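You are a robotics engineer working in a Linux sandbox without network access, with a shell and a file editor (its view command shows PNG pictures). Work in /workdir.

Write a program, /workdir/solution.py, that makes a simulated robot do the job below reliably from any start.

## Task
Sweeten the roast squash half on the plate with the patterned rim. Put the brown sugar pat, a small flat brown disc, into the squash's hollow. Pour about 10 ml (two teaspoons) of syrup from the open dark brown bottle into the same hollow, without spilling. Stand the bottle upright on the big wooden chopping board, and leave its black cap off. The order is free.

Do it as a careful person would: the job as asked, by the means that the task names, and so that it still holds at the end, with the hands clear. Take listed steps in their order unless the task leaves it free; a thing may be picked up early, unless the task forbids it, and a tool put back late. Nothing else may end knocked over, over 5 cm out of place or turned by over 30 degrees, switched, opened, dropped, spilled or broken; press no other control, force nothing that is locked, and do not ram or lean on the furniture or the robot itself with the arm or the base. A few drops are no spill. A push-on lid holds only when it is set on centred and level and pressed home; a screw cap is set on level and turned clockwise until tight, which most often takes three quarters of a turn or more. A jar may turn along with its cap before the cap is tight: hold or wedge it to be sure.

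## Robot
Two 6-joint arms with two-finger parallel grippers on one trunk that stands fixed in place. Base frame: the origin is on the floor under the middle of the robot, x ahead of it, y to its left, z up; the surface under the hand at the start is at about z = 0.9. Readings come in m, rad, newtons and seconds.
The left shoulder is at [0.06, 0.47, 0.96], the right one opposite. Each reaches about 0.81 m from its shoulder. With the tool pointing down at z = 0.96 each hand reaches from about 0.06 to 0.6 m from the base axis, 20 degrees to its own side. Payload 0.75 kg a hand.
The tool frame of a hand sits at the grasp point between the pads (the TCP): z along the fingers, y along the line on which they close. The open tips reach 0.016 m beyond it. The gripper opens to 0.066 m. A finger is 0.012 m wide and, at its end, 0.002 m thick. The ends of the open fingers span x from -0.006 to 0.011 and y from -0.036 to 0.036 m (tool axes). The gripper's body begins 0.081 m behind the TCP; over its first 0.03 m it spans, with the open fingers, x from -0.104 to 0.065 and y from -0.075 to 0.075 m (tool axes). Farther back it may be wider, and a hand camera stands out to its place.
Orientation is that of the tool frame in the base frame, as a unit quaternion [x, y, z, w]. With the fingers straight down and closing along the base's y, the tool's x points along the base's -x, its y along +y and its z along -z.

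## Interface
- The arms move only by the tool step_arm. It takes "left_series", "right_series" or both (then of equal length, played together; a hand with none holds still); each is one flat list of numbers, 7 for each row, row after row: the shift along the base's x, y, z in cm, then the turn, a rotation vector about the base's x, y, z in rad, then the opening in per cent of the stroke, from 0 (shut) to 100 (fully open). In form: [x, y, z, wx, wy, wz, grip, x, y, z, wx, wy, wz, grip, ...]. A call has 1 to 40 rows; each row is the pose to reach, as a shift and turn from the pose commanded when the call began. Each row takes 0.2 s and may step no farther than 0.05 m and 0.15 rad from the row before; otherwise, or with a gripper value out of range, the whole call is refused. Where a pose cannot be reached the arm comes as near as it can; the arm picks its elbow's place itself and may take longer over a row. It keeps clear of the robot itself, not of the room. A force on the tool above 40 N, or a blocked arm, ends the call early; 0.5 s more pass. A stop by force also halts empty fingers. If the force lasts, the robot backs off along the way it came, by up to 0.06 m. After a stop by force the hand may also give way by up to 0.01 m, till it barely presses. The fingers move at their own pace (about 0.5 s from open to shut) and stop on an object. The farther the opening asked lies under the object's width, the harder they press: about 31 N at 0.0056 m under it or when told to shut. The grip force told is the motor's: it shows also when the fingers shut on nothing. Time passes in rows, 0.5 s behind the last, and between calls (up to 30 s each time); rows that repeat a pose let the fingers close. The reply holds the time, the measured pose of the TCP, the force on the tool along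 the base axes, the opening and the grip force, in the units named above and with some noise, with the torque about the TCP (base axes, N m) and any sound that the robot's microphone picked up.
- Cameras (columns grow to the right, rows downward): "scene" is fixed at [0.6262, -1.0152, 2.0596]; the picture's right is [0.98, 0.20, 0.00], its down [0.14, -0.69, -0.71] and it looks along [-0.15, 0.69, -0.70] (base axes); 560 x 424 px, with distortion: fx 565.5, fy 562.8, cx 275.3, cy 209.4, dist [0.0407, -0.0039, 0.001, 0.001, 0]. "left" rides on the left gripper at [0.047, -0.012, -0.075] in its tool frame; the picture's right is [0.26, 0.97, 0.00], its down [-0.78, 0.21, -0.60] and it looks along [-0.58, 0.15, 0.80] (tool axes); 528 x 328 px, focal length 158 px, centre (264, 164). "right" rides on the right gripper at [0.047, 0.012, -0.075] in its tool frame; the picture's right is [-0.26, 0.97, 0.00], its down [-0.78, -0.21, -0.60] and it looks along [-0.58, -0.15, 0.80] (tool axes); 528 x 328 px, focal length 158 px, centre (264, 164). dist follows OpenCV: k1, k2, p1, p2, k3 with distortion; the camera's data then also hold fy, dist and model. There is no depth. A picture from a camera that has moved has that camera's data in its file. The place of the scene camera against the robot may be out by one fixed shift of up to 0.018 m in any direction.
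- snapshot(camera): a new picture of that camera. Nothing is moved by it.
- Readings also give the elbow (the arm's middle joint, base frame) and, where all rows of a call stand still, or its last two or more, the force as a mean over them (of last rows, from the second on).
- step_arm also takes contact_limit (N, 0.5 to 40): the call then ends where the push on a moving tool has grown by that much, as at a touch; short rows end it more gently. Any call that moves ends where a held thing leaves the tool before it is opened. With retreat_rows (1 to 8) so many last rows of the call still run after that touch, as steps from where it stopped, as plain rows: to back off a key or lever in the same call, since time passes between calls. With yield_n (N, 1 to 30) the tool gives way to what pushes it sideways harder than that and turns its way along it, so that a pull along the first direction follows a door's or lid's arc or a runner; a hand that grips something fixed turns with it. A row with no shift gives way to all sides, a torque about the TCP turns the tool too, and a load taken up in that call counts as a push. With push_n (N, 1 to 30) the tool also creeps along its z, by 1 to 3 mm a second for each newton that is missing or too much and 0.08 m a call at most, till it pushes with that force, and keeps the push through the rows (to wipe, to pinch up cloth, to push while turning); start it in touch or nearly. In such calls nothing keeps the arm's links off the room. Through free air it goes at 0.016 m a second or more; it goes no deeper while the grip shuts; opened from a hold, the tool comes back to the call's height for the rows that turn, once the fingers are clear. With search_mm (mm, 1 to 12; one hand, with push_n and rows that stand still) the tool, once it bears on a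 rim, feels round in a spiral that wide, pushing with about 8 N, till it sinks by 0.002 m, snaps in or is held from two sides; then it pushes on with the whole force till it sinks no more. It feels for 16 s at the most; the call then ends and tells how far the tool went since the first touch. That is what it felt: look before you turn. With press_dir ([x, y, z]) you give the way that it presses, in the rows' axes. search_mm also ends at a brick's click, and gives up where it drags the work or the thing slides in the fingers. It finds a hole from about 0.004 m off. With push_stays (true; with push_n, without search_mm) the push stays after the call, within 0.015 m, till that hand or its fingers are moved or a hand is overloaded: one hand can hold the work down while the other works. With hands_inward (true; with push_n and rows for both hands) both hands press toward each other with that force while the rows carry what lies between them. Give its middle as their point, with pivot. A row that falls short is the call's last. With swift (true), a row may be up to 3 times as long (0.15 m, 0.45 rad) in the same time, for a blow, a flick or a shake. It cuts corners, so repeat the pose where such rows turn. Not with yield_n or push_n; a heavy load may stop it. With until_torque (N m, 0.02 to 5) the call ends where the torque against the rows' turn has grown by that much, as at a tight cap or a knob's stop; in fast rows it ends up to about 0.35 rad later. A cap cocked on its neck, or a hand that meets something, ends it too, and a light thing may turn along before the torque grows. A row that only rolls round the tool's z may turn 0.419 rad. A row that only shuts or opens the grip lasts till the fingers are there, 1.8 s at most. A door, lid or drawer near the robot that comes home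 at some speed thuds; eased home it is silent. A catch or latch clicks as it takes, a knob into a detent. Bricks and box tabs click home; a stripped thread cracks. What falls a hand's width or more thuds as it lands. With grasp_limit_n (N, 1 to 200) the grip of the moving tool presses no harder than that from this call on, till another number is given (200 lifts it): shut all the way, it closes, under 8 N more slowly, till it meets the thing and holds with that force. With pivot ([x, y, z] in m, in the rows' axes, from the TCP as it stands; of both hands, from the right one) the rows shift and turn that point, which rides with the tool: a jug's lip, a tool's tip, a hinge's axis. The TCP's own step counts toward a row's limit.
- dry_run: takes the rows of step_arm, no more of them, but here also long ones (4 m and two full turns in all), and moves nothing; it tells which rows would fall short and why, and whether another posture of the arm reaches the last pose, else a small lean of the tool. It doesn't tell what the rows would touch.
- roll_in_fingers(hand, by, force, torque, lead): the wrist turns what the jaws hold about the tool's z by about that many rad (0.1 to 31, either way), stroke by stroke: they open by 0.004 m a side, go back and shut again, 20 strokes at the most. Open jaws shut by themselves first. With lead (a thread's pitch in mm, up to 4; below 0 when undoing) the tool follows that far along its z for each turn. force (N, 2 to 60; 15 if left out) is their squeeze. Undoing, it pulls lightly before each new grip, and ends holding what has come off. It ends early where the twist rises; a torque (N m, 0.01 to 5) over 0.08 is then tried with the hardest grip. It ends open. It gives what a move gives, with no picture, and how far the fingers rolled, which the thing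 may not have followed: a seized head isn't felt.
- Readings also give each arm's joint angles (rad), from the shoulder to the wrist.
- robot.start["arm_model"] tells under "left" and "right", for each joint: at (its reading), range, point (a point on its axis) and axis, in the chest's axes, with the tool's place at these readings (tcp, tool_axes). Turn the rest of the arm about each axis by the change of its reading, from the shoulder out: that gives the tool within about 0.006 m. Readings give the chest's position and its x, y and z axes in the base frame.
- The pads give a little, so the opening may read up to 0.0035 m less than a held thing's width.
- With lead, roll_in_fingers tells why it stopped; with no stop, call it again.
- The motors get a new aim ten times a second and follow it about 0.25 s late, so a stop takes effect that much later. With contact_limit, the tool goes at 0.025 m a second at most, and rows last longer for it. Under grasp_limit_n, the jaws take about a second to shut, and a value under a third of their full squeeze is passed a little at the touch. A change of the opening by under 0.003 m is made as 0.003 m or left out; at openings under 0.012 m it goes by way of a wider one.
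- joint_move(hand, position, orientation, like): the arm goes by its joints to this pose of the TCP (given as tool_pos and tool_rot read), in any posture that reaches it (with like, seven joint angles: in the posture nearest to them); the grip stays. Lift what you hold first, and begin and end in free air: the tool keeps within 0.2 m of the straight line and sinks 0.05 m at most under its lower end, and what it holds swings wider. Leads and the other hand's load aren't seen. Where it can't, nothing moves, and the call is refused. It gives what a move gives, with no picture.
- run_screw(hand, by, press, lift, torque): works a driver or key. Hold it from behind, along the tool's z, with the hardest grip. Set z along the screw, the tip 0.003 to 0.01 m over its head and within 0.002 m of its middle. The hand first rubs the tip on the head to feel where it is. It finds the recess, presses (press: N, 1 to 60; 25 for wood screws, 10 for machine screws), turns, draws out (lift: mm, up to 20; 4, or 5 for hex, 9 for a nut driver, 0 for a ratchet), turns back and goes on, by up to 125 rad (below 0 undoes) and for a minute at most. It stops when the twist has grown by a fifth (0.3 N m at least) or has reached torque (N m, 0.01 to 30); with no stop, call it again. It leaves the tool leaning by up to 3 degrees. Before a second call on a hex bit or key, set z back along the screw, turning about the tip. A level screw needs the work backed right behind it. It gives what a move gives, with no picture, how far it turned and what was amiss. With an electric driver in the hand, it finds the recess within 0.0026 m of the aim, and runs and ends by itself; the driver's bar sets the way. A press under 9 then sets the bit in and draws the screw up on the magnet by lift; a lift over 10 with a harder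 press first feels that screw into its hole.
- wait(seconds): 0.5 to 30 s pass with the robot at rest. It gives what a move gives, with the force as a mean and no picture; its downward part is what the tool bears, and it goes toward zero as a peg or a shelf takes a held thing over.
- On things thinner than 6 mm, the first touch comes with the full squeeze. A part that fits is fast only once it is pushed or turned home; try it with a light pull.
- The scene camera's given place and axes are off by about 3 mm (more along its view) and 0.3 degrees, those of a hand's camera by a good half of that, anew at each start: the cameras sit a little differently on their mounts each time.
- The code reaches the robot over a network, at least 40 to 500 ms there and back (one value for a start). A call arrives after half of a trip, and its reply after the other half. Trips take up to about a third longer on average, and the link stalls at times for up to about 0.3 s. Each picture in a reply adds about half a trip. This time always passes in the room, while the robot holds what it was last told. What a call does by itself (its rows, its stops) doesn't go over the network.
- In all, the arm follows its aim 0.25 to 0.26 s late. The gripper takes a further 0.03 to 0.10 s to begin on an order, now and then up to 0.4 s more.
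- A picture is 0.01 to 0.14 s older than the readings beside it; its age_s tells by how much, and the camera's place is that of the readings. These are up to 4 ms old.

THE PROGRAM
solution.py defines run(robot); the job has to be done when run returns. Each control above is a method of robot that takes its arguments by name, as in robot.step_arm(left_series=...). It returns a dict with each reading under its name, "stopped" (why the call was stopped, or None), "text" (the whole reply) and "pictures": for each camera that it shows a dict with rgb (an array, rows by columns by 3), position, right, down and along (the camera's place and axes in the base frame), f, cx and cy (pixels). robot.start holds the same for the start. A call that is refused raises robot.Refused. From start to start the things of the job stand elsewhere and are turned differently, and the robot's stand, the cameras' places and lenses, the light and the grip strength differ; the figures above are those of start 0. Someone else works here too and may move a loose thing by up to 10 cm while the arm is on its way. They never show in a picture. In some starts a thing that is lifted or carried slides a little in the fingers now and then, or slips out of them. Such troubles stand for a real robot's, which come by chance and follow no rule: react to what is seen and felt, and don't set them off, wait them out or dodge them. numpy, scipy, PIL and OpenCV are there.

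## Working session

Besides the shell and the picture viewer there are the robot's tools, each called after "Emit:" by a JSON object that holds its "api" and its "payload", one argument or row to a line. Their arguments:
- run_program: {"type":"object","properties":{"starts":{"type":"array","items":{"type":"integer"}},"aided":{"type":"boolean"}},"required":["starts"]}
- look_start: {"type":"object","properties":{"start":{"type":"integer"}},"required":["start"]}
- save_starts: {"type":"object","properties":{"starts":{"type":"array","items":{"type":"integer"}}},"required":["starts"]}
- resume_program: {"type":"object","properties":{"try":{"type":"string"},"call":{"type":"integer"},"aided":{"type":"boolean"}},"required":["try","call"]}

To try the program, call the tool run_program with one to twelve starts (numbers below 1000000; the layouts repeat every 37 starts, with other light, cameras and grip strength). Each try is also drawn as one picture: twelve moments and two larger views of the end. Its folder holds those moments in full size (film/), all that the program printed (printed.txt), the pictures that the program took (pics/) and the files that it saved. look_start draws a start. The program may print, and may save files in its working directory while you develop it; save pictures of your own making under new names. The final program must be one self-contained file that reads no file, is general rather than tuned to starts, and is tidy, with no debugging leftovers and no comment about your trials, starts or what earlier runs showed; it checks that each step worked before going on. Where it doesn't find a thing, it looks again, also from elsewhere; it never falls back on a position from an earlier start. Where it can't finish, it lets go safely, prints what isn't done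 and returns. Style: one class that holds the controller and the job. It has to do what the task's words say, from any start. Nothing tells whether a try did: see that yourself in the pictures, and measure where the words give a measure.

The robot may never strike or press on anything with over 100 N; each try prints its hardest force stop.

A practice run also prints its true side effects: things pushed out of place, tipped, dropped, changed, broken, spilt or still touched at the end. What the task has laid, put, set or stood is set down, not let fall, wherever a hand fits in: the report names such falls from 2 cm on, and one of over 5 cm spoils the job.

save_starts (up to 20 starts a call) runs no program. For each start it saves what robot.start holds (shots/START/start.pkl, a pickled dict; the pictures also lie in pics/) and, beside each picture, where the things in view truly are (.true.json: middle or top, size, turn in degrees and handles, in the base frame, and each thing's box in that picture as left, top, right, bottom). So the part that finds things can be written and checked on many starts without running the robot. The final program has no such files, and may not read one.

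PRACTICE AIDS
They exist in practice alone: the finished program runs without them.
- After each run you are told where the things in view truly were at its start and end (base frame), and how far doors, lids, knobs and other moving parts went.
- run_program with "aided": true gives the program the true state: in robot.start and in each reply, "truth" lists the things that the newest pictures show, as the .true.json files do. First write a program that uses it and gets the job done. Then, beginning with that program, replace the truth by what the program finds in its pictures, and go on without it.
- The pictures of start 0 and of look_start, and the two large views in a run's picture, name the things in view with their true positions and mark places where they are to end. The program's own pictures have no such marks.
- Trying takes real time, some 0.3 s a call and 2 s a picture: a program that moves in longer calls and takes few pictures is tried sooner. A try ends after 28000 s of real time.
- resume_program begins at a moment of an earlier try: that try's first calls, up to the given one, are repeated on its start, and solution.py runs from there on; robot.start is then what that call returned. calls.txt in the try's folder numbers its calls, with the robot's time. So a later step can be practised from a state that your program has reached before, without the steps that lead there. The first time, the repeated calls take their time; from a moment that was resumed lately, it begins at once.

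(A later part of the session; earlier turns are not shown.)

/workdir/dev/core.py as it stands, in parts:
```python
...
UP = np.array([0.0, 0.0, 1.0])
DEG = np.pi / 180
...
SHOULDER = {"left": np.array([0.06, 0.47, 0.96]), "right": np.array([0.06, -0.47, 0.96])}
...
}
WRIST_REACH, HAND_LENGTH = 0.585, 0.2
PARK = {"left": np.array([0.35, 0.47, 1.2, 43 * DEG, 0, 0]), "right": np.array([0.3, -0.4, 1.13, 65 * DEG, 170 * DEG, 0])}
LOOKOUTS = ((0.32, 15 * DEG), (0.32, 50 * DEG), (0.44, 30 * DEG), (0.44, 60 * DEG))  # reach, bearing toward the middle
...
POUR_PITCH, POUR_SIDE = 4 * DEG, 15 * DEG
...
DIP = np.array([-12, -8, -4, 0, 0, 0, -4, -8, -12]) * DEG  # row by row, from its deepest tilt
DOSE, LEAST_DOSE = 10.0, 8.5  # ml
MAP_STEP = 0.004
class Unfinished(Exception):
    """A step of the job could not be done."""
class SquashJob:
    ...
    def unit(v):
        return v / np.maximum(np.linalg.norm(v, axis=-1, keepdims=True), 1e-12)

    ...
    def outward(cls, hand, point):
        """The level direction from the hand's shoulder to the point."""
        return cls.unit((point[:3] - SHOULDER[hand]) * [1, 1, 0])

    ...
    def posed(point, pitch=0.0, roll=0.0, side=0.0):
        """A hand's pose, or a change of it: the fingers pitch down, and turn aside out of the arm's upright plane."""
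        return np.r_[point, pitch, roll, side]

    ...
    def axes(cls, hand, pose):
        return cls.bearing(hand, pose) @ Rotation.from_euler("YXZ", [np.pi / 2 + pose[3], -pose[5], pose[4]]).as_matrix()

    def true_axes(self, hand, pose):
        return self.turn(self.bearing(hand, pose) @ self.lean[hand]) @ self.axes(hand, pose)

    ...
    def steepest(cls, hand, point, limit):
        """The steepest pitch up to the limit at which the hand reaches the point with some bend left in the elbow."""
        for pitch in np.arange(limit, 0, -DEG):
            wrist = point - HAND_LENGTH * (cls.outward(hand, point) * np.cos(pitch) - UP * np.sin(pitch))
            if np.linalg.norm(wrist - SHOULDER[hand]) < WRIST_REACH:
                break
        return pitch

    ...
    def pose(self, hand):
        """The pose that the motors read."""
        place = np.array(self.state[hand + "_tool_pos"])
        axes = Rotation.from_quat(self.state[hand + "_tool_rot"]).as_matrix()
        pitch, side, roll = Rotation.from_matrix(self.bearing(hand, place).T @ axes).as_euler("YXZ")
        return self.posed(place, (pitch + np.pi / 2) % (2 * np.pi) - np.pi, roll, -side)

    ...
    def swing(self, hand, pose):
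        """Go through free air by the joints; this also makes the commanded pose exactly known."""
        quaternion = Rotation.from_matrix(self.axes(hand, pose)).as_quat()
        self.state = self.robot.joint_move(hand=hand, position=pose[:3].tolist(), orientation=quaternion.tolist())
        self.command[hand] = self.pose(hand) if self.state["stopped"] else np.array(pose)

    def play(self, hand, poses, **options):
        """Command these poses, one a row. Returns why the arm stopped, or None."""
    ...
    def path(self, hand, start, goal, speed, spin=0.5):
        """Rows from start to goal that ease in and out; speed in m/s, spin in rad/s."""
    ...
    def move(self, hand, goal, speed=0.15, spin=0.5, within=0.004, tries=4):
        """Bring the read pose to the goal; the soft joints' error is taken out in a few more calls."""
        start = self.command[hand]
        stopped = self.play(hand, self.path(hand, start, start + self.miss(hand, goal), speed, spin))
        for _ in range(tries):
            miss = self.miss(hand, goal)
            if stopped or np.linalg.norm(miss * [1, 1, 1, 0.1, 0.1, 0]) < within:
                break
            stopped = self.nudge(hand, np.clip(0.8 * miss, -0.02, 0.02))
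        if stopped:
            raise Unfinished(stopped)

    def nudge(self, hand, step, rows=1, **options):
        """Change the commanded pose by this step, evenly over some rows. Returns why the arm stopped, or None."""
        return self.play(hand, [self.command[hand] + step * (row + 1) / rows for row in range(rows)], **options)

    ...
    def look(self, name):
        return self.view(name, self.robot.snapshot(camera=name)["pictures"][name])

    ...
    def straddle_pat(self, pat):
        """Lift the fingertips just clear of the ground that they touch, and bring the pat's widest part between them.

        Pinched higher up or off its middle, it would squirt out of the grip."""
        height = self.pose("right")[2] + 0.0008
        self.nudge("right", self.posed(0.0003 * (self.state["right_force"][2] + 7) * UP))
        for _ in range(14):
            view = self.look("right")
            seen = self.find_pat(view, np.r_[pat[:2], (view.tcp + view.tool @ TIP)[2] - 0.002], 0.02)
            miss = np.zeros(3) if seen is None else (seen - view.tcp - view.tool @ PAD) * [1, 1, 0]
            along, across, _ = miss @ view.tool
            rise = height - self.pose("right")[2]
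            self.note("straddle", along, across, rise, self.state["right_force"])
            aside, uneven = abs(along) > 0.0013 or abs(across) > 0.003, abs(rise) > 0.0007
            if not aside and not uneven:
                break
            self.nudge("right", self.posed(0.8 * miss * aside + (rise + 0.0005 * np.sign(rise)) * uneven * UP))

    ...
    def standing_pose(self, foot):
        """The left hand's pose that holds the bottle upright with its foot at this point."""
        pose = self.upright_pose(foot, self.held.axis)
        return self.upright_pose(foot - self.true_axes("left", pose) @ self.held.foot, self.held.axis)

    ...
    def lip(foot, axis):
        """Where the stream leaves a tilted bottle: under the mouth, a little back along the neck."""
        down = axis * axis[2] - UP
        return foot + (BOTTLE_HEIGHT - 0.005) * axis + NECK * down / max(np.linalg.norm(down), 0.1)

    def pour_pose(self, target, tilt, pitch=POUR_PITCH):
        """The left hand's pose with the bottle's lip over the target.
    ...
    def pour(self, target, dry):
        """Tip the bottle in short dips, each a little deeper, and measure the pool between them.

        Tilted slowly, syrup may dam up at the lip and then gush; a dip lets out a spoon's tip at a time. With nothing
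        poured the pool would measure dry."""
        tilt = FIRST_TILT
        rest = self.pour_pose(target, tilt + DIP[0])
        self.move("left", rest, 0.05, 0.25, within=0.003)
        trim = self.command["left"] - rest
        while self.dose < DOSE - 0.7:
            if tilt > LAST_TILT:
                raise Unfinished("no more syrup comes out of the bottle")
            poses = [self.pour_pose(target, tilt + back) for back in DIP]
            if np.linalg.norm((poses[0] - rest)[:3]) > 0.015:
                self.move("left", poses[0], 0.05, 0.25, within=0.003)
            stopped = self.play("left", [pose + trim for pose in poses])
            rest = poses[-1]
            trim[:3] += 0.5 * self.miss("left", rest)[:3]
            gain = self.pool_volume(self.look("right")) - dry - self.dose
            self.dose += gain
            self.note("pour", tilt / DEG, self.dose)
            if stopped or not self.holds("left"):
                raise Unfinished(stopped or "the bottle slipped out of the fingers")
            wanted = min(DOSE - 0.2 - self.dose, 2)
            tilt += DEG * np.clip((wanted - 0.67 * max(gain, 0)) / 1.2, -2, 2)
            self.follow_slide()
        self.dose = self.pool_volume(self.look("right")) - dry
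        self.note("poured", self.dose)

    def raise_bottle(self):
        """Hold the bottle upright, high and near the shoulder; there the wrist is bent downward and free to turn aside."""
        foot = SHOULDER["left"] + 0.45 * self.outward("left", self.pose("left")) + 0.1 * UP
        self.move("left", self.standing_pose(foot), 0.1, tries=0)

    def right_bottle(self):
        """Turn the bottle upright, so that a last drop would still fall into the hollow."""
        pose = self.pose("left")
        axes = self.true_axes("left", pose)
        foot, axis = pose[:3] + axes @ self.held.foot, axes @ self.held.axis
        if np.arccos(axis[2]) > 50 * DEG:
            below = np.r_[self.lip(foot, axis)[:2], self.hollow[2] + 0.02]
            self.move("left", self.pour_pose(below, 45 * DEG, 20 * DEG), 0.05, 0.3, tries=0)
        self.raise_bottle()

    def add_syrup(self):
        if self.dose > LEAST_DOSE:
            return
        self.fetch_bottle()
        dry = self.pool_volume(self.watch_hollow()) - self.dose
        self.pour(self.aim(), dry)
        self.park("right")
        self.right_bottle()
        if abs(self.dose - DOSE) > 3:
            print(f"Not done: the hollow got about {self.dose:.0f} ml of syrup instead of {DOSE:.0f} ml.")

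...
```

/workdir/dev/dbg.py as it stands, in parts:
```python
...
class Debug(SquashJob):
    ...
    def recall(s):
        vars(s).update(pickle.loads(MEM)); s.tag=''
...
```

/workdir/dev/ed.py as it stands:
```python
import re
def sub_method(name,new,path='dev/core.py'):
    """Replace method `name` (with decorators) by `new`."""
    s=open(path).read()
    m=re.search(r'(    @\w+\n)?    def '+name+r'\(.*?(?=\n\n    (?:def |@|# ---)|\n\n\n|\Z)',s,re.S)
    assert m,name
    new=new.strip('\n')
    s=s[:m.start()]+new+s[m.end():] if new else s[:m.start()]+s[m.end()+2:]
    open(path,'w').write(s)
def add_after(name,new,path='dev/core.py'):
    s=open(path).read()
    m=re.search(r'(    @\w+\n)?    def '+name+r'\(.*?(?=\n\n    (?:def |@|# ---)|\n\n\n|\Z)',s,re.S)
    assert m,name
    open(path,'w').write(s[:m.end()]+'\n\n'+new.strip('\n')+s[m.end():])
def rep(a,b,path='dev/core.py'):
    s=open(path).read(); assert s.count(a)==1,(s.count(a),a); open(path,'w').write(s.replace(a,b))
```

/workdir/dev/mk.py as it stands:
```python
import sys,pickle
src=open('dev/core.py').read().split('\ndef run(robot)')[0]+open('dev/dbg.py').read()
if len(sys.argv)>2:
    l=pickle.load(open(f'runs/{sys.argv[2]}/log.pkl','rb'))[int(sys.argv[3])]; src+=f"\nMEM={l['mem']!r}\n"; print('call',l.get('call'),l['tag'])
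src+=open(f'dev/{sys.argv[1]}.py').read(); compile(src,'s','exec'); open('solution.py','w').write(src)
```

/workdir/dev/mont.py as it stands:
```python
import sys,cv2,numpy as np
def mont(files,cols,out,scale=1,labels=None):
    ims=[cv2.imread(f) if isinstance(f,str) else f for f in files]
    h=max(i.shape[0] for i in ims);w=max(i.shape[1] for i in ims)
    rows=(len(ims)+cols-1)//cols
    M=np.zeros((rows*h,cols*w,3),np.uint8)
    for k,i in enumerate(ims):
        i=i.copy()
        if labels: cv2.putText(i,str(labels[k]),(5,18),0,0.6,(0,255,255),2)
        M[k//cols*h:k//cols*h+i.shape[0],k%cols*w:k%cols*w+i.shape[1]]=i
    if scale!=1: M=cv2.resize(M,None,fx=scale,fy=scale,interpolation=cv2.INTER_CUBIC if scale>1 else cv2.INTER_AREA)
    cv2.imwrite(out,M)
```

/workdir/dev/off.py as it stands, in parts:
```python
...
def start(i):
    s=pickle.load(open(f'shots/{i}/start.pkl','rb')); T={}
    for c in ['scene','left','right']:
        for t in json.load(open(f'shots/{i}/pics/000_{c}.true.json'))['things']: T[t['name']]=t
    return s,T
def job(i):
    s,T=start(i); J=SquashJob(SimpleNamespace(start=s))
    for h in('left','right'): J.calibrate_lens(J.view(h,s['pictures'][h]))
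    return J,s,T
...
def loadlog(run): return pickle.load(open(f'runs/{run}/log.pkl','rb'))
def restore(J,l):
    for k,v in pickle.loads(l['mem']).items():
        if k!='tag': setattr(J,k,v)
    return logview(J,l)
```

```bash
cd /workdir; cat > /tmp/t4.py <<'E'
import sys; sys.path.insert(0,'dev')
from off import *
J,s,T=job(17)
for d in ('041_start41','041_start40','041_start38','041_start17','040_start18'):
    L=loadlog(d); l=[l for l in L if l['tag'].endswith('pour')][-1]; restore(J,l)
    print(d,np.round(J.command['left']-J.pose('left'),3),np.round(J.pose('left'),3),l['last']['left_joint angles'],np.round(J.lean['left']/DEG,1))
E
python3 /tmp/t4.py; grep -n "^16[3-9]\|^170" runs/041_start41/calls.txt | cut -c1-400; ls runs/041_start41/film; sed -n '/ pour /,$p' runs/041_start40/moves.txt | grep -v " pour " | head -8| cut -c1-200; grep -h "stopped" runs/0{29,3?,4?}_*/moves.txt | cut -c1-190
```

```text
041_start41 [ 0.001  0.002  0.016 -0.024 -0.002  0.001] [ 0.498 -0.134  1.043  0.053  1.278  0.261] [1.035, 0.838, 0.0, 0.946, -1.97, 0.386, 0.726] [ 4.1 -0.1  0. ]
041_start40 [-0.001  0.003  0.034 -0.052 -0.007 -0.001] [ 0.507 -0.117  1.048  0.09   1.34   0.263] [1.014, 0.792, 0.0, 0.991, -1.88, 0.375, 0.567] [2.9 0.8 0. ]
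041_start38 [ 0.     0.002  0.018 -0.03   0.003  0.001] [ 0.474 -0.083  1.05   0.053  1.393  0.26 ] [1.03, 0.616, 0.0, 1.332, -2.264, 0.48, 0.935] [2.1 0.8 0. ]
041_start17 [-0.001 -0.     0.018 -0.04  -0.003 -0.001] [0.47  0.037 1.036 0.082 1.36  0.263] [0.941, 0.353, 0.0, 1.817, -2.443, 0.635, 1.197] [ 0.2 -1.3  0. ]
040_start18 [-0.001  0.004  0.034 -0.05  -0.004  0.002] [ 0.497 -0.108  1.046  0.085  1.355  0.26 ] [1.021, 0.738, 0.0, 1.101, -2.019, 0.4, 0.705] [3.6 0.  0. ]
163:163 204.1 s step_arm
164:164 208.0 s step_arm
165:165 209.4 s step_arm
166:166 210.7 s step_arm
167:167 212.0 s step_arm
168:168 213.4 s step_arm
169:169 213.6 s snapshot
170:170 218.1 s step_arm
00_0s.png
01_10s.png
02_32s.png
03_49s.png
04_65s.png
05_81s.png
06_105s.png
07_126s.png
08_152s.png
09_178s.png
10_228s.png
11_262s.png
158 180.3 step_arm r move 4 [ 0.326 -0.215  1.031] [9.8, 8.7, -1.1] [ 0.76 -0.44  2.4   0.02  0.2   2.96] 0.066 
159 181.9 step_arm r move 5 [ 0.298 -0.242  1.125] [1.6, 3.0, -9.0] [ 0.76 -0.66  2.21  0.01  0.62  2.96] 0.066 
160 185.1 step_arm r move 13 [ 0.298 -0.401  1.138] [-7.1, -1.0, -10.4] [ 0.28 -0.64  1.94  0.    1.38  2.96] 0.066 
161 188.9 step_arm l move 16 [ 0.488 -0.118  1.041] [4.8, -4.0, -10.7] [ 1.04  0.78  0.86 -0.85  0.48  0.13] 0.0512 
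162 193.3 step_arm l move 19 [0.327 0.099 1.15 ] [8.7, -12.9, 0.0] [ 0.95 -0.26  1.91  0.    0.4   0.06] 0.0512 
164 195.8 step_arm l move 8 [0.284 0.161 1.044] [8.7, -13.3, -0.3] [ 0.94 -0.43  2.39  0.07  0.12 -0.  ] 0.0512 
165 201.1 step_arm l move 23 [0.437 0.538 1.044] [-12.3, -2.9, -4.5] [-0.18 -0.42  2.4   0.06  0.1  -0.01] 0.0512 
167 205.3 step_arm l move 11 [0.596 0.568 1.038] [-13.2, -3.5, -1.8] [-0.18  0.11  1.9   0.08 -0.   -0.04] 0.0512 
16 25.6 step_arm r nudge 25 [ 0.282 -0.273  0.913] [-4.0, -2.8, -3.2] [ 0.73 -0.21  2.34 -0.    0.78  2.97] 0.0421 stopped in row 14 (right hand): the force on the tool changed by as much as
17 27.3 step_arm r nudge 15 [ 0.282 -0.273  0.913] [0.0, -0.7, -0.8] [ 0.73 -0.21  2.34 -0.    0.78  2.97] 0.0421 stopped in row 4 (right hand): the force on the tool changed by as much as w
17 28.6 step_arm r nudge 26 [ 0.298 -0.328  0.916] [5.6, 1.9, -0.9] [ 0.54 -0.29  2.4  -0.    0.78  2.97] 0.0418 stopped in row 11 (right hand): the force on the tool changed by as much as w
18 30.1 step_arm r nudge 17 [ 0.298 -0.328  0.916] [4.4, 1.7, -1.8] [ 0.54 -0.29  2.4   0.    0.78  2.97] 0.0421 stopped in row 3 (right hand): the force on the tool changed by as much as wa
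14 19.7 step_arm r nudge 25 [ 0.253 -0.379  0.916] [-2.2, -2.0, -4.0] [ 0.44 -0.53  2.58  0.    0.85  2.97] 0.042 stopped in row 10 (right hand): the force on the tool changed by as much as 
15 21.0 step_arm r nudge 17 [ 0.253 -0.379  0.916] [-1.4, -1.9, 2.2] [ 0.44 -0.53  2.58 -0.    0.85  2.97] 0.042 stopped in row 3 (right hand): the force on the tool changed by as much as wa
19 90.4 step_arm r nudge 23 [ 0.392 -0.111  0.926] [-2.7, -2.6, -2.5] [0.82 0.2  1.9  0.   0.44 2.96] 0.0421 stopped in row 6 (right hand): the force on the tool changed by as much as was as
20 92.2 step_arm r nudge 23 [ 0.393 -0.111  0.926] [-4.5, -3.4, -2.4] [0.82 0.2  1.9  0.   0.44 2.96] 0.0421 stopped in row 5 (right hand): the force on the tool changed by as much as was as
21 94.1 step_arm r nudge 23 [ 0.393 -0.111  0.926] [-3.3, -4.3, -2.4] [0.82 0.2  1.9  0.   0.44 2.96] 0.0421 stopped in row 5 (right hand): the force on the tool changed by as much as was as
22 95.4 step_arm r nudge 23 [ 0.393 -0.11   0.926] [-2.3, -2.5, -1.5] [0.82 0.2  1.9  0.   0.45 2.96] 0.0421 stopped in row 2 (right hand): the force on the tool changed by as much as was as
23 96.8 step_arm r nudge 24 [ 0.393 -0.11   0.926] [-3.1, -3.8, -1.7] [0.82 0.2  1.9  0.   0.45 2.96] 0.0421 stopped in row 3 (right hand): the force on the tool changed by as much as was as
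24 98.2 step_arm r nudge 24 [ 0.393 -0.11   0.926] [-4.5, -3.5, -2.6] [0.82 0.2  1.9  0.   0.45 2.96] 0.0421 stopped in row 3 (right hand): the force on the tool changed by as much as was as
25 99.5 step_arm r nudge 24 [ 0.393 -0.11   0.926] [-3.1, -3.9, -1.4] [0.82 0.2  1.9  0.   0.45 2.96] 0.0421 stopped in row 2 (right hand): the force on the tool changed by as much as was as
26 101.3 step_arm r nudge 24 [ 0.393 -0.11   0.926] [-2.6, -2.9, -2.0] [0.82 0.2  1.9  0.   0.45 2.96] 0.0421 stopped in row 5 (right hand): the force on the tool changed by as much as was a
19 90.3 step_arm r nudge 24 [ 0.396 -0.11   0.925] [-6.3, -5.2, -3.7] [0.76 0.22 1.88 0.34 0.49 2.6 ] 0.0421 stopped in row 5 (right hand): the force on the tool changed by as much as was as
20 92.0 step_arm r nudge 23 [ 0.396 -0.11   0.926] [-3.9, -3.9, -2.0] [0.76 0.22 1.88 0.35 0.49 2.6 ] 0.0421 stopped in row 4 (right hand): the force on the tool changed by as much as was as
21 93.9 step_arm r nudge 24 [ 0.396 -0.11   0.926] [-5.5, -5.4, -2.9] [0.76 0.22 1.88 0.34 0.49 2.61] 0.0421 stopped in row 6 (right hand): the force on the tool changed by as much as was as
22 95.8 step_arm r nudge 24 [ 0.396 -0.11   0.926] [-4.0, -2.7, -2.9] [0.76 0.22 1.88 0.35 0.49 2.6 ] 0.0421 stopped in row 5 (right hand): the force on the tool changed by as much as was as
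23 97.8 step_arm r nudge 24 [ 0.396 -0.11   0.926] [-2.4, -2.1, -1.7] [0.76 0.22 1.87 0.34 0.49 2.6 ] 0.0421 stopped in row 6 (right hand): the force on the tool changed by as much as was as
24 99.8 step_arm r nudge 24 [ 0.396 -0.11   0.926] [-2.2, -2.4, -2.4] [0.76 0.22 1.87 0.34 0.49 2.6 ] 0.0421 stopped in row 6 (right hand): the force on the tool changed by as much as was as
25 101.7 step_arm r nudge 24 [ 0.397 -0.11   0.926] [-0.3, -0.8, -1.5] [0.76 0.22 1.87 0.34 0.49 2.6 ] 0.0421 stopped in row 5 (right hand): the force on the tool changed by as much as was a
26 103.3 step_arm r nudge 24 [ 0.397 -0.11   0.926] [-1.2, -1.7, -1.7] [0.76 0.22 1.87 0.34 0.49 2.6 ] 0.0421 stopped in row 4 (right hand): the force on the tool changed by as much as was a
30 110.1 step_arm r move 7 [ 0.383 -0.124  0.944] [-3.3, -2.6, -1.4] [0.76 0.14 1.92 0.3  0.54 2.64] 0.0 stopped in row 4 (right hand): the held thing left the tool; the commanded pose is no
58 158.5 step_arm r nudge 26 [ 0.397 -0.11   0.928] [-1.2, -0.4, -2.0] [0.76 0.22 1.87 0.34 0.48 2.62] 0.0421 stopped in row 5 (right hand): the force on the tool changed by as much as was a
59 159.7 step_arm r nudge 25 [ 0.396 -0.112  0.926] [-4.4, -5.0, -3.0] [0.76 0.22 1.87 0.32 0.5  2.63] 0.0421 stopped in row 2 (right hand): the force on the tool changed by as much as was a
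60 161.7 step_arm r nudge 24 [ 0.396 -0.111  0.927] [-6.1, -5.8, -3.0] [0.76 0.22 1.87 0.32 0.5  2.63] 0.0421 stopped in row 5 (right hand): the force on the tool changed by as much as was a
61 163.3 step_arm r nudge 24 [ 0.397 -0.111  0.927] [-2.9, -3.0, -2.6] [0.76 0.22 1.87 0.32 0.5  2.63] 0.0421 stopped in row 4 (right hand): the force on the tool changed by as much as was a
62 164.6 step_arm r nudge 25 [ 0.397 -0.111  0.927] [-4.6, -2.7, -1.8] [0.76 0.22 1.87 0.32 0.5  2.63] 0.0421 stopped in row 2 (right hand): the force on the tool changed by as much as was a
63 165.9 step_arm r nudge 25 [ 0.397 -0.111  0.927] [-3.5, -3.0, -1.8] [0.76 0.22 1.87 0.32 0.5  2.63] 0.0421 stopped in row 2 (right hand): the force on the tool changed by as much as was a
64 167.8 step_arm r nudge 25 [ 0.396 -0.111  0.927] [-6.6, -4.5, -3.3] [0.76 0.22 1.87 0.32 0.5  2.62] 0.0421 stopped in row 5 (right hand): the force on the tool changed by as much as was a
65 169.8 step_arm r nudge 25 [ 0.397 -0.111  0.927] [-3.3, -2.9, -2.2] [0.76 0.22 1.87 0.32 0.5  2.63] 0.0421 stopped in row 6 (right hand): the force on the tool changed by as much as was a
98 227.0 step_arm r nudge 25 [ 0.398 -0.109  0.923] [-3.1, -4.2, -2.4] [0.75 0.22 1.87 0.35 0.48 2.59] 0.0421 stopped in row 8 (right hand): the force on the tool changed by as much as was a
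99 228.4 step_arm r nudge 21 [ 0.398 -0.109  0.923] [-1.4, -2.2, 0.8] [0.75 0.22 1.87 0.35 0.48 2.59] 0.0421 stopped in row 3 (right hand): the force on the tool changed by as much as was as
63 98.1 step_arm r move 5 [ 0.398 -0.373  0.942] [1.5, 1.3, 2.2] [ 0.28 -0.08  2.08 -0.    0.92  2.97] 0.0 stopped in row 4 (right hand): the held thing left the tool; the commanded pose is 
19 24.4 step_arm r nudge 2 [ 0.288 -0.334  0.915] [-3.8, 0.1, 3.5] [ 0.54 -0.34  2.45 -0.01  0.76  2.99] 0.0413 stopped in row 2 (right hand): the force on the tool passed its limit at 49 N 
58 78.0 step_arm r nudge 2 [ 0.29  -0.335  0.915] [-5.3, -1.4, 3.1] [ 0.52 -0.33  2.44  0.02  0.77  2.96] 0.0413 stopped in row 2 (right hand): the force on the tool passed its limit at 46 N
75 92.4 step_arm r move 12 [ 0.286 -0.329  0.957] [2.8, 2.5, 4.2] [ 0.55 -0.41  2.35  0.01  0.94  2.96] 0.0 stopped in row 1 (right hand): the held thing left the tool; the commanded pose is
19 31.4 step_arm r nudge 2 [ 0.281 -0.341  0.914] [-5.5, -3.5, 1.7] [ 0.47 -0.37  2.48  0.11  0.78  2.84] 0.0418 stopped in row 2 (right hand): the force on the tool passed its limit at 50 N
27 41.9 step_arm r move 5 [ 0.273 -0.345  0.943] [-0.2, 1.0, 0.4] [ 0.46 -0.45  2.43  0.1   0.92  2.84] 0.0 stopped in row 4 (right hand): the held thing left the tool; the commanded pose is
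54 86.5 step_arm r nudge 2 [ 0.279 -0.342  0.915] [-4.1, -3.4, 1.5] [ 0.46 -0.38  2.49  0.12  0.78  2.82] 0.0418 stopped in row 2 (right hand): the force on the tool passed its limit at 50 N
26 31.9 step_arm r nudge 2 [ 0.359 -0.336  0.914] [1.1, 0.9, 1.3] [ 0.45 -0.13  2.26 -0.06  0.75  3.03] 0.0421 stopped in row 2 (right hand): the force on the tool passed its limit at 45 N (
165 209.4 step_arm l move 19 [ 0.478 -0.124  1.02 ] [-10.4, 21.6, -2.6] [ 1.05  0.78  0.89 -0.83  0.47  0.21] 0.0483 stopped in row 3 (left hand): the force on the tool passed its limit at 4
168 213.4 step_arm l move 19 [ 0.467 -0.112  0.979] [-10.3, 23.2, -0.9] [ 1.05  0.76  1.03 -0.86  0.43  0.31] 0.0483 stopped in row 4 (left hand): the force on the tool passed its limit at 4grep: runs/029_*/moves.txt: No such file or directory
```

```bash
cd /workdir; cat dev/full.py; cat dev/x7.py | head -30; cat > dev/x8.py <<'E'

def run(robot):
    J=Debug(robot); J.recall(); J.command['right']=J.pose('right')
    pose = J.pose("left"); axes = J.true_axes("left", pose)
    foot, axis = pose[:3] + axes @ J.held.foot, axes @ J.held.axis
    below = np.r_[J.lip(foot, axis)[:2], J.hollow[2] + 0.04]
    for pitch,speed in ((20,0.03),(20,0.06),(20,0.1),(8,0.06),(8,0.1),(8,0.15)):
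        try:
            J.move("left", J.pour_pose(below, 45 * DEG, pitch * DEG), 0.04, 0.3, tries=0)
            print(pitch,speed,'out',J.state['left_joint angles'],J.state['left_force'],np.round(J.pose('left'),3))
            f = SHOULDER["left"] + 0.45 * J.outward("left", J.pose("left")) + 0.1 * UP
            J.move("left", J.standing_pose(f), speed, tries=0)
            print('   ok',J.state['left_joint angles'])
        except Unfinished as e:
            print('   STOP',str(e)[:90],np.round(J.pose('left'),3)); J.nudge('left',J.posed(0.03*UP),6); print('   up',np.round(J.pose('left'),3))
E
python3 - <<'E'
import pickle
L=pickle.load(open('/workdir/runs/041_start41/log.pkl','rb')); print([(l['tag'],l['call']) for l in L[-9:]])
E
python3 dev/mk.py x8 041_start41 73
```

```text
def run(robot):
    e=Debug(robot)
    try: e.do()
    finally: e.save()
def run(robot):
    e=Debug(robot); e.recall()
    def m(tag):
        e.tag=tag; v=e.pool_volume(e.look('right'))-3.55
        e.note(tag,peak,v); return v
    R=lambda a:e.posed([0,0,0],roll=a*DEG)
    top=e.command['left'].copy(); peak=92.3
    try:
        e.play('left',[top+R(-7),top+R(-14),top+R(-20)]); e.state=e.robot.wait(seconds=2); m('back')
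        for peak in np.arange(86,100,0.75):
            a=(peak-92.3)*1.12
            e.play('left',[top+R(a-x) for x in (12,8,4,0,0,0,4,8,12)])
            if m('dip')>17: break
    finally: e.save()
[('69pour', 155), ('70follow_slide', 156), ('71pour', 158), ('72follow_slide', 159), ('73pour', 160), ('74put_bottle_away', 169), ('75check_bottle', 172), ('76check_bottle', 178), ('77stand_bottle', 198)]
call 160 73pour
```

Emit:
{"api": "resume_program", "payload": {
  "try": "041_start41",
  "call": 163
}}

```text
start 41: the program ran to its end; ended at 235 s after 18 calls; force stops 6, the hardest at 40 N; side effects: syrup bottle tipped; syrup bottle is still touched; picture: runs/042_start41/film.png
truly, at the start (base frame, m): brown sugar pat middle [0.359, -0.332, 0.905], turned 38.0 degrees; squash top [0.41, -0.15, 0.919], turned -90.0 degrees; maple syrup bottle middle [0.44, 0.113, 0.975], turned -136.0 degrees; roast squash half middle [0.406, -0.157, 0.927], turned -90.0 degrees; butcher block board middle [0.774, 0.383, 0.919], turned -90.0 degrees; patterned plate middle [0.41, -0.15, 0.913], turned -90.0 degrees; syrup bottle cap middle [0.45, 0.2, 0.909], turned -90.0 degrees; steel vanilla cup middle [0.615, 0.132, 0.953], turned -90.0 degrees; cinnamon stick middle [0.603, 0.287, 0.942], turned -148.0 degrees
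truly, at the end (base frame, m): brown sugar pat middle [0.409, -0.151, 0.923], turned 58.0 degrees; squash top [0.409, -0.15, 0.919], turned -89.0 degrees; maple syrup bottle middle [0.461, -0.127, 1.056], turned -151.0 degrees; roast squash half middle [0.406, -0.157, 0.927], turned -89.0 degrees; butcher block board middle [0.774, 0.383, 0.919], turned -90.0 degrees; patterned plate middle [0.41, -0.15, 0.913], turned -90.0 degrees; mug middle [0.66, -0.21, 0.947], turned 110.0 degrees; tongs middle [0.686, -0.32, 0.915], turned 0.0 degrees; steel vanilla cup middle [0.615, 0.132, 0.953], turned -90.0 degrees; dial middle [0.825, -0.095, 0.948], turned to 0.0 degrees (shut 0.0, open 355.0); kitchen timer middle [0.825, -0.095, 0.917], turned -90.0 degrees; syrup bottle cap middle [0.45, 0.2, 0.909], turned -90.0 degrees; steel peppercorn cup middle [0.805, 0.01, 0.923], turned -90.0 degrees; tasting spoon middle [0.73, 0.128, 0.945], turned 3.0 degrees; top baking cabinet drawer middle [0.477, -0.52, 0.779], slid to 0.0 (shut 0.0, open 0.475); kitchen scale tare button middle [0.909, -0.08, 0.919], slid to -0.0 (shut 0.0, open 0.002)
truly, parts that move: top baking cabinet drawer slides from 0 (shut) to 475 (open) mm: 0 at the start, 0 to 0 on the way, 0 at the end; second baking cabinet drawer slides from 0 (shut) to 475 (open) mm: 0 at the start, 0 to 0 on the way, 0 at the end; dial turns from 0 (shut) to 355 (open) degrees: 0 at the start, 0 to 0 on the way, 0 at the end; kitchen scale tare button slides from 0 (shut) to 2 (open) mm: -0 at the start, -0 to -0 on the way, -0 at the end
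20 0.03 out [1.049, 0.838, 0.0, 0.703, -0.719, 0.548, 0.033] [-4.5, 10.4, -10.0] [ 0.486 -0.134  1.052  0.39   0.644  0.264]
   STOP stopped in row 4 (left hand): the force on the tool passed its limit at 40 N (the readings [ 0.484 -0.13   1.036  0.416  0.625  0.263]
   up [ 0.484 -0.13   1.072  0.411  0.623  0.268]
20 0.06 out [1.052, 0.843, 0.0, 0.686, -0.723, 0.552, 0.038] [14.0, -26.1, 0.2] [ 0.485 -0.136  1.057  0.379  0.641  0.265]
   STOP stopped in row 3 (left hand): the force on the tool passed its limit at 40 N (the readings [ 0.482 -0.133  1.032  0.413  0.622  0.261]
   up [ 0.482 -0.133  1.069  0.406  0.625  0.265]
20 0.1 out [1.052, 0.841, 0.0, 0.691, -0.723, 0.548, 0.044] [14.4, -27.8, 0.4] [ 0.484 -0.136  1.055  0.381  0.637  0.266]
   STOP stopped in row 3 (left hand): the force on the tool passed its limit at 40 N (the readings [ 0.48  -0.132  1.033  0.418  0.618  0.258]
   up [ 0.48  -0.132  1.071  0.41   0.616  0.257]
8 0.06 out [1.058, 0.848, 0.0, 0.744, -1.281, 0.38, 0.707] [0.2, 0.1, 2.6] [ 0.49  -0.148  1.082  0.129  0.564  0.269]
   STOP stopped in row 4 (left hand): the force on the tool passed its limit at 40 N (the readings [ 0.484 -0.144  1.021  0.233  0.539  0.257]
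   up [ 0.485 -0.146  1.04   0.246  0.539  0.259]
8 0.1 out [1.058, 0.846, 0.0, 0.74, -1.239, 0.377, 0.661] [-4.6, 8.8, -3.0] [ 0.489 -0.149  1.082  0.138  0.569  0.263]
   STOP stopped in row 3 (left hand): the force on the tool passed its limit at 40 N (the readings [ 0.484 -0.144  1.031  0.225  0.54   0.255]
   up [ 0.485 -0.146  1.057  0.231  0.54   0.255]
8 0.15 out [1.058, 0.841, 0.0, 0.766, -1.286, 0.368, 0.714] [-5.9, 11.0, -1.7] [ 0.488 -0.148  1.078  0.14   0.566  0.263]
   STOP stopped in row 3 (left hand): the force on the tool passed its limit at 40 N (the readings [ 0.481 -0.141  1.024  0.235  0.521  0.253]
   up [ 0.483 -0.143  1.046  0.241  0.52   0.255]
```

```bash
cd /workdir; cat > dev/x8.py <<'E'

def run(robot):
    J=Debug(robot); J.recall(); J.command['right']=J.pose('right')
    P=J.pose('left'); P[2]=1.07; P[4]=0.8; P[5]=POUR_SIDE; out=J.outward('left',P)
    def q(): return np.round(np.delete(J.state['left_joint angles'],2),2),J.state['left_force'],np.round(J.pose('left'),3)
    def trial(ext,back,up,dp,mode):
        try:
            J.move('left',P+J.posed(-0.05*out),0.04,0.3,tries=0)
            J.move('left',P+J.posed(ext*out),0.04,0.3,tries=0)
            print(ext,back,up,dp,mode,'out',*q())
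            g=J.command['left']+J.posed(-back*out+up*UP,dp*DEG)
            if mode=='joint':
                J.swing('left',g); s=J.state['stopped']
            else: s=J.play('left',J.path('left',J.command['left'],g,0.06))
            print('    ',s and s[:60],*q())
            if s:
                J.swing('left',P+J.posed(-0.06*out+0.02*UP)); print('     joint',J.state['stopped'],*q())
        except (Unfinished,robot.Refused) as e:
            print('   FAIL',str(e)[:190],*q())
    for a in ((0,0.08,0.05,5,'s'),(0.01,0.08,0.05,5,'s'),(0.02,0.08,0.05,5,'s'),(0.02,0.08,0.0,0,'s'),(0.02,0.08,0.05,-8,'s'),(0.02,0.08,0.05,25,'s'),(0.03,0.08,0.05,5,'joint')): trial(*a)
E
python3 dev/mk.py x8 041_start41 73
```

```text
call 160 73pour
```

Emit:
{"api": "resume_program", "payload": {
  "try": "041_start41",
  "call": 163
}}

```text
start 41: the program ran to its end; ended at 256 s after 22 calls; force stops 12, the hardest at 40 N; side effects: syrup bottle tipped; squash was pushed out of place; syrup bottle is still touched; picture: runs/043_start41/film.png
truly, at the start (base frame, m): brown sugar pat middle [0.359, -0.332, 0.905], turned 38.0 degrees; squash top [0.41, -0.15, 0.919], turned -90.0 degrees; maple syrup bottle middle [0.44, 0.113, 0.975], turned -136.0 degrees; roast squash half middle [0.406, -0.157, 0.927], turned -90.0 degrees; butcher block board middle [0.774, 0.383, 0.919], turned -90.0 degrees; patterned plate middle [0.41, -0.15, 0.913], turned -90.0 degrees; syrup bottle cap middle [0.45, 0.2, 0.909], turned -90.0 degrees; steel vanilla cup middle [0.615, 0.132, 0.953], turned -90.0 degrees; cinnamon stick middle [0.603, 0.287, 0.942], turned -148.0 degrees
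truly, at the end (base frame, m): squash top [0.416, -0.183, 0.919], turned -46.0 degrees; maple syrup bottle middle [0.48, -0.13, 0.99], turned -153.0 degrees; roast squash half middle [0.418, -0.191, 0.927], turned -46.0 degrees; butcher block board middle [0.774, 0.383, 0.919], turned -90.0 degrees; patterned plate middle [0.41, -0.15, 0.913], turned -90.0 degrees; mug middle [0.66, -0.21, 0.947], turned 110.0 degrees; tongs middle [0.686, -0.32, 0.915], turned 0.0 degrees; steel vanilla cup middle [0.615, 0.132, 0.953], turned -90.0 degrees; dial middle [0.825, -0.095, 0.948], turned to 0.0 degrees (shut 0.0, open 355.0); kitchen timer middle [0.825, -0.095, 0.917], turned -90.0 degrees; steel peppercorn cup middle [0.805, 0.01, 0.923], turned -90.0 degrees; syrup bottle cap middle [0.45, 0.2, 0.909], turned -90.0 degrees; tasting spoon middle [0.73, 0.128, 0.945], turned 3.0 degrees; kitchen scale tare button middle [0.909, -0.08, 0.919], slid to -0.0 (shut 0.0, open 0.002); top baking cabinet drawer middle [0.477, -0.52, 0.779], slid to 0.0 (shut 0.0, open 0.475); whole nutmeg middle [0.843, 0.125, 0.949], turned -82.0 degrees
truly, parts that move: dial turns from 0 (shut) to 355 (open) degrees: 0 at the start, 0 to 0 on the way, 0 at the end; top baking cabinet drawer slides from 0 (shut) to 475 (open) mm: 0 at the start, 0 to 0 on the way, 0 at the end; kitchen scale tare button slides from 0 (shut) to 2 (open) mm: -0 at the start, -0 to -0 on the way, -0 at the end
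791  0.277]
0.02 0.08 0.05 5 s out [ 1.03  0.9   0.68 -1.51  0.35  0.7 ] [-12.3, 19.4, 2.4] [ 0.509 -0.145  1.097  0.022  0.804  0.262]
     stopped in row 4 (left hand): the force on the tool passed i [ 1.03  0.9   0.79 -1.56  0.36  0.78] [-10.1, 16.3, -0.3] [ 0.508 -0.142  1.044  0.115  0.799  0.264]
     joint stopped (left hand): the force on the tool passed its limit at 40 N (the readings are from after the stop); the commanded pose is now the measured one [ 1.03  0.87  0.96 -1.75  0.38  0.99] [-12.7, 17.4, 1.6] [ 0.499 -0.13   0.995  0.184  0.79   0.274]
0.02 0.08 0.0 0 s out [ 1.04  0.89  0.69 -1.52  0.35  0.72] [-12.6, 19.6, 2.7] [ 0.506 -0.147  1.097  0.024  0.797  0.262]
     stopped in row 4 (left hand): the force on the tool passed i [ 1.04  0.89  0.85 -1.75  0.36  0.98] [-9.3, 12.9, -0.5] [ 0.503 -0.143  1.031  0.101  0.796  0.261]
     joint stopped (left hand): the force on the tool passed its limit at 40 N (the readings are from after the stop); the commanded pose is now the measured one [ 1.04  0.87  0.99 -1.83  0.37  1.09] [-13.7, 19.5, 0.8] [ 0.495 -0.132  0.988  0.183  0.782  0.263]
0.02 0.08 0.05 -8 s out [ 1.03  0.9   0.68 -1.52  0.35  0.72] [-11.9, 19.8, 3.1] [ 0.507 -0.147  1.097  0.019  0.795  0.261]
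     stopped in row 4 (left hand): the force on the tool passed i [ 1.03  0.9   0.82 -1.76  0.36  0.98] [-9.3, 13.8, -1.0] [ 0.505 -0.144  1.04   0.077  0.795  0.26 ]
     joint stopped (left hand): the force on the tool passed its limit at 40 N (the readings are from after the stop); the commanded pose is now the measured one [ 1.04  0.87  0.97 -1.84  0.38  1.09] [-13.3, 17.6, 1.1] [ 0.496 -0.133  0.994  0.164  0.791  0.27 ]
   FAIL stopped in row 7 (left hand): the force on the tool passed its limit at 40 N (the readings are from after the stop); the commanded pose is now the measured one [ 1.04  0.85  1.07 -1.92  0.39  1.18] [-13.1, 19.0, 2.3] [ 0.49  -0.124  0.971  0.204  0.788  0.266]
0.03 0.08 0.05 5 joint out [ 1.03  0.98  0.52 -1.33  0.36  0.52] [-9.1, 18.9, 4.3] [ 0.513 -0.155  1.096  0.017  0.8    0.259]
     stopped (left hand): the force on the tool passed its limit  [ 1.03  0.96  0.68 -1.35  0.36  0.55] [-9.4, 16.9, 4.0] [ 0.509 -0.152  1.036  0.144  0.804  0.266]
     joint stopped (left hand): the force on the tool passed its limit at 40 N (the readings are from after the stop); the commanded pose is now the measured one [ 1.04  0.95  0.82 -1.5   0.38  0.72] [-11.7, 18.0, 2.3] [ 0.506 -0.141  0.984  0.221  0.798  0.286]
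```

```bash
cd /workdir; cut -c1-260 runs/043_start41/printed.txt | head -12; python3 - <<'E'
import pickle,numpy as np
s=pickle.load(open('/workdir/shots/4/start.pkl','rb')); m=s['arm_model']['left']
print(m)
E
```

```text
   FAIL stopped in row 6 (left hand): the force on the tool passed its limit at 40 N (the readings are from after the stop); the commanded pose is now the measured one [ 1.03  0.83  1.06 -2.04  0.4   0.97] [-11.7, 17.4, 2.0] [ 0.493 -0.124  0.997  0.13   1.12 
0.01 0.08 0.05 5 s out [ 1.04  0.83  0.79 -1.64  0.37  0.85] [-13.6, 19.7, 1.3] [ 0.499 -0.139  1.096  0.028  0.792  0.273]
     stopped in row 5 (left hand): the force on the tool passed i [ 1.04  0.83  0.91 -1.68  0.37  0.92] [-8.8, 14.3, -0.4] [ 0.497 -0.135  1.044  0.121  0.79   0.272]
     joint stopped (left hand): the force on the tool passed its limit at 40 N (the readings are from after the stop); the commanded pose is now the measured one [ 1.04  0.81  1.08 -1.86  0.39  1.11] [-12.7, 19.0, 1.0] [ 0.488 -0.121  0.995  0.191  0.791  0.27
0.02 0.08 0.05 5 s out [ 1.03  0.9   0.68 -1.51  0.35  0.7 ] [-12.3, 19.4, 2.4] [ 0.509 -0.145  1.097  0.022  0.804  0.262]
     stopped in row 4 (left hand): the force on the tool passed i [ 1.03  0.9   0.79 -1.56  0.36  0.78] [-10.1, 16.3, -0.3] [ 0.508 -0.142  1.044  0.115  0.799  0.264]
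     joint stopped (left hand): the force on the tool passed its limit at 40 N (the readings are from after the stop); the commanded pose is now the measured one [ 1.03  0.87  0.96 -1.75  0.38  0.99] [-12.7, 17.4, 1.6] [ 0.499 -0.13   0.995  0.184  0.79   0.27
0.02 0.08 0.0 0 s out [ 1.04  0.89  0.69 -1.52  0.35  0.72] [-12.6, 19.6, 2.7] [ 0.506 -0.147  1.097  0.024  0.797  0.262]
     stopped in row 4 (left hand): the force on the tool passed i [ 1.04  0.89  0.85 -1.75  0.36  0.98] [-9.3, 12.9, -0.5] [ 0.503 -0.143  1.031  0.101  0.796  0.261]
     joint stopped (left hand): the force on the tool passed its limit at 40 N (the readings are from after the stop); the commanded pose is now the measured one [ 1.04  0.87  0.99 -1.83  0.37  1.09] [-13.7, 19.5, 0.8] [ 0.495 -0.132  0.988  0.183  0.782  0.26
0.02 0.08 0.05 -8 s out [ 1.03  0.9   0.68 -1.52  0.35  0.72] [-11.9, 19.8, 3.1] [ 0.507 -0.147  1.097  0.019  0.795  0.261]
     stopped in row 4 (left hand): the force on the tool passed i [ 1.03  0.9   0.82 -1.76  0.36  0.98] [-9.3, 13.8, -1.0] [ 0.505 -0.144  1.04   0.077  0.795  0.26 ]
{'at': [1.05034, 0.34837, 0.0, 0.79884, 0.00017, 2.00783, 1.04894], 'range': [[-3.05433, 3.05433], [-1.81514, 1.22173], [0.0, 0.0], [0.03491, 3.10669], [-3.05433, 3.05433], [-1.8326, 2.19911], [-3.05433, 3.05433]], 'point': [[0.06, 0.47, -0.048], [0.06, 0.47, 0.0], [0.06, 0.47, 0.0], [0.1388, 0.3326, 0.2617], [0.2294, 0.1744, 0.3439], [0.2748, 0.0953, 0.385], [0.2741, 0.0966, 0.2803]], 'axis': [[0.0, 0.0, -1.0], [0.8676, 0.4973, 0.0], [0.0, 0.0, 0.0], [0.8676, 0.4973, 0.0], [-0.4533, 0.7909, -0.4111], [0.8676, 0.4973, -0.0001], [0.0068, -0.0116, 0.9999]], 'slides': [False, False, False, False, False, False, False], 'tcp': [0.2735, 0.0977, 0.1853], 'tool_axes': [[-1.0, 0.0006, 0.006], [0.0006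, 0.9999, 0.0116], [-0.006, 0.0116, -0.9999]]}
```

```bash
cd /workdir; cat > /tmp/e1.py <<'E'
import sys; sys.path.insert(0,'dev')
from ed import *
rep('WRIST_REACH, HAND_LENGTH = 0.585, 0.2\n','LIMB, HAND_LENGTH = 0.3035, 0.2  # upper arm and forearm alike; from the wrist to the TCP\nWRIST_REACH = 0.545  # farther out, the joints\' friction reads as a large force along the arm\n')
rep('for pitch in np.arange(limit, 0, -DEG):','for pitch in np.arange(limit, 3.5 * DEG, -DEG):')
rep('''        if stopped:
            raise Unfinished(stopped)

    def nudge''','''        if stopped:
            self.nudge(hand, self.posed(0.03 * UP), 4)  # the arm sags after a stop
            raise Unfinished(stopped)

    def nudge''')
add_after('shift','''    def fold(self, hand, pitch):
        """If the arm is stretched, lift it by the shoulder and then bend the elbow, while the hand comes to this pitch.

        Drawn straight in, the friction of both joints would add up to what reads as a collision."""
        start = self.command[hand]
        arm = start[:3] - HAND_LENGTH * self.axes(hand, start)[:, 2] - SHOULDER[hand]
        if np.linalg.norm(arm) < WRIST_REACH - 0.02:
            return
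        bend = 2 * np.arccos(min(np.linalg.norm(arm) / (2 * LIMB), 1))
        raised, out = np.arcsin(self.unit(arm)[2]) + bend / 2, self.unit(arm * [1, 1, 0])
        poses = []
        for row in range(1, 23):
            upper = raised + np.interp(row, (0, 10, 13, 22), (0, 0.42, 0.36, 0.34))
            fore = upper - np.interp(row, (13, 22), (bend, 1.15))
            wrist = SHOULDER[hand] + LIMB * ((np.cos(upper) + np.cos(fore)) * out + (np.sin(upper) + np.sin(fore)) * UP)
            pose = self.posed(start[:3], np.interp(row, (0, 22), (start[3], pitch)), *start[4:])
            poses.append(self.posed(wrist + HAND_LENGTH * self.axes(hand, pose)[:, 2], *pose[3:]))
        self.play(hand, poses)
''')
sub_method('right_bottle','''    def right_bottle(self):
        """Turn the bottle upright, at first on the spot, so that a last drop would still fall into the hollow."""
        self.nudge("left", self.posed(np.zeros(3), roll=min(35 * DEG - self.command["left"][4], 0)), 10)
        self.fold("left", 20 * DEG)
        self.raise_bottle()
''')
rep('''        for _ in range(14):
            view = self.look("right")''','''        for slack in np.linspace(0.0015, 0.0035, 10):
            view = self.look("right")''')
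rep('''            aside, uneven = abs(along) > 0.0013 or abs(across) > 0.003, abs(rise) > 0.0007
''','''            aside = abs(along) > slack or abs(across) > 2 * slack
            uneven = rise < -slack / 2 or (rise > 0.0005 and self.state["right_force"][2] > 0)
''')
rep('DOSE, LEAST_DOSE = 10.0, 8.5  # ml','DOSE, LEAST_DOSE = 10.0, 8.7  # ml')
rep('while self.dose < DOSE - 0.7:','while self.dose < LEAST_DOSE:')
rep('wanted = min(DOSE - 0.2 - self.dose, 2)','wanted = min(DOSE - 0.5 - self.dose, 2)')
rep('''        if self.dose > LEAST_DOSE:
            return''','''        if self.dose > LEAST_DOSE - 0.5:
            return''')
E
python3 /tmp/e1.py; cat > dev/x8.py <<'E'

def run(robot):
    J=Debug(robot); J.recall(); J.command['right']=J.pose('right')
    P=J.pose('left'); P[5]=POUR_SIDE; P[4]=1.0; out=J.outward('left',P)
    def q(): return np.round(np.delete(J.state['left_joint angles'],2),2),J.state['left_force'],np.round(J.pose('left'),3)
    for ext in (None,0,0.01,0.02):
        try:
            if ext is not None:
                J.move('left',P+J.posed(-0.06*out+0.01*UP,10*DEG),0.1,0.5,tries=0)
                J.move('left',P+J.posed(ext*out),0.05,0.3,within=0.003)
            print(ext,'out',*q())
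            J.nudge("left", J.posed(np.zeros(3), roll=min(35 * DEG - J.command["left"][4], 0)), 10); print('  rolled',J.state['stopped'],*q())
            J.fold("left", 20 * DEG); print('  folded',J.state['stopped'],*q())
            J.raise_bottle(); print('  raised',*q())
        except (Unfinished,robot.Refused) as e:
            print('   FAIL',str(e)[:90],*q())
E
python3 dev/mk.py x8 041_start41 73
```

```text
call 160 73pour
```

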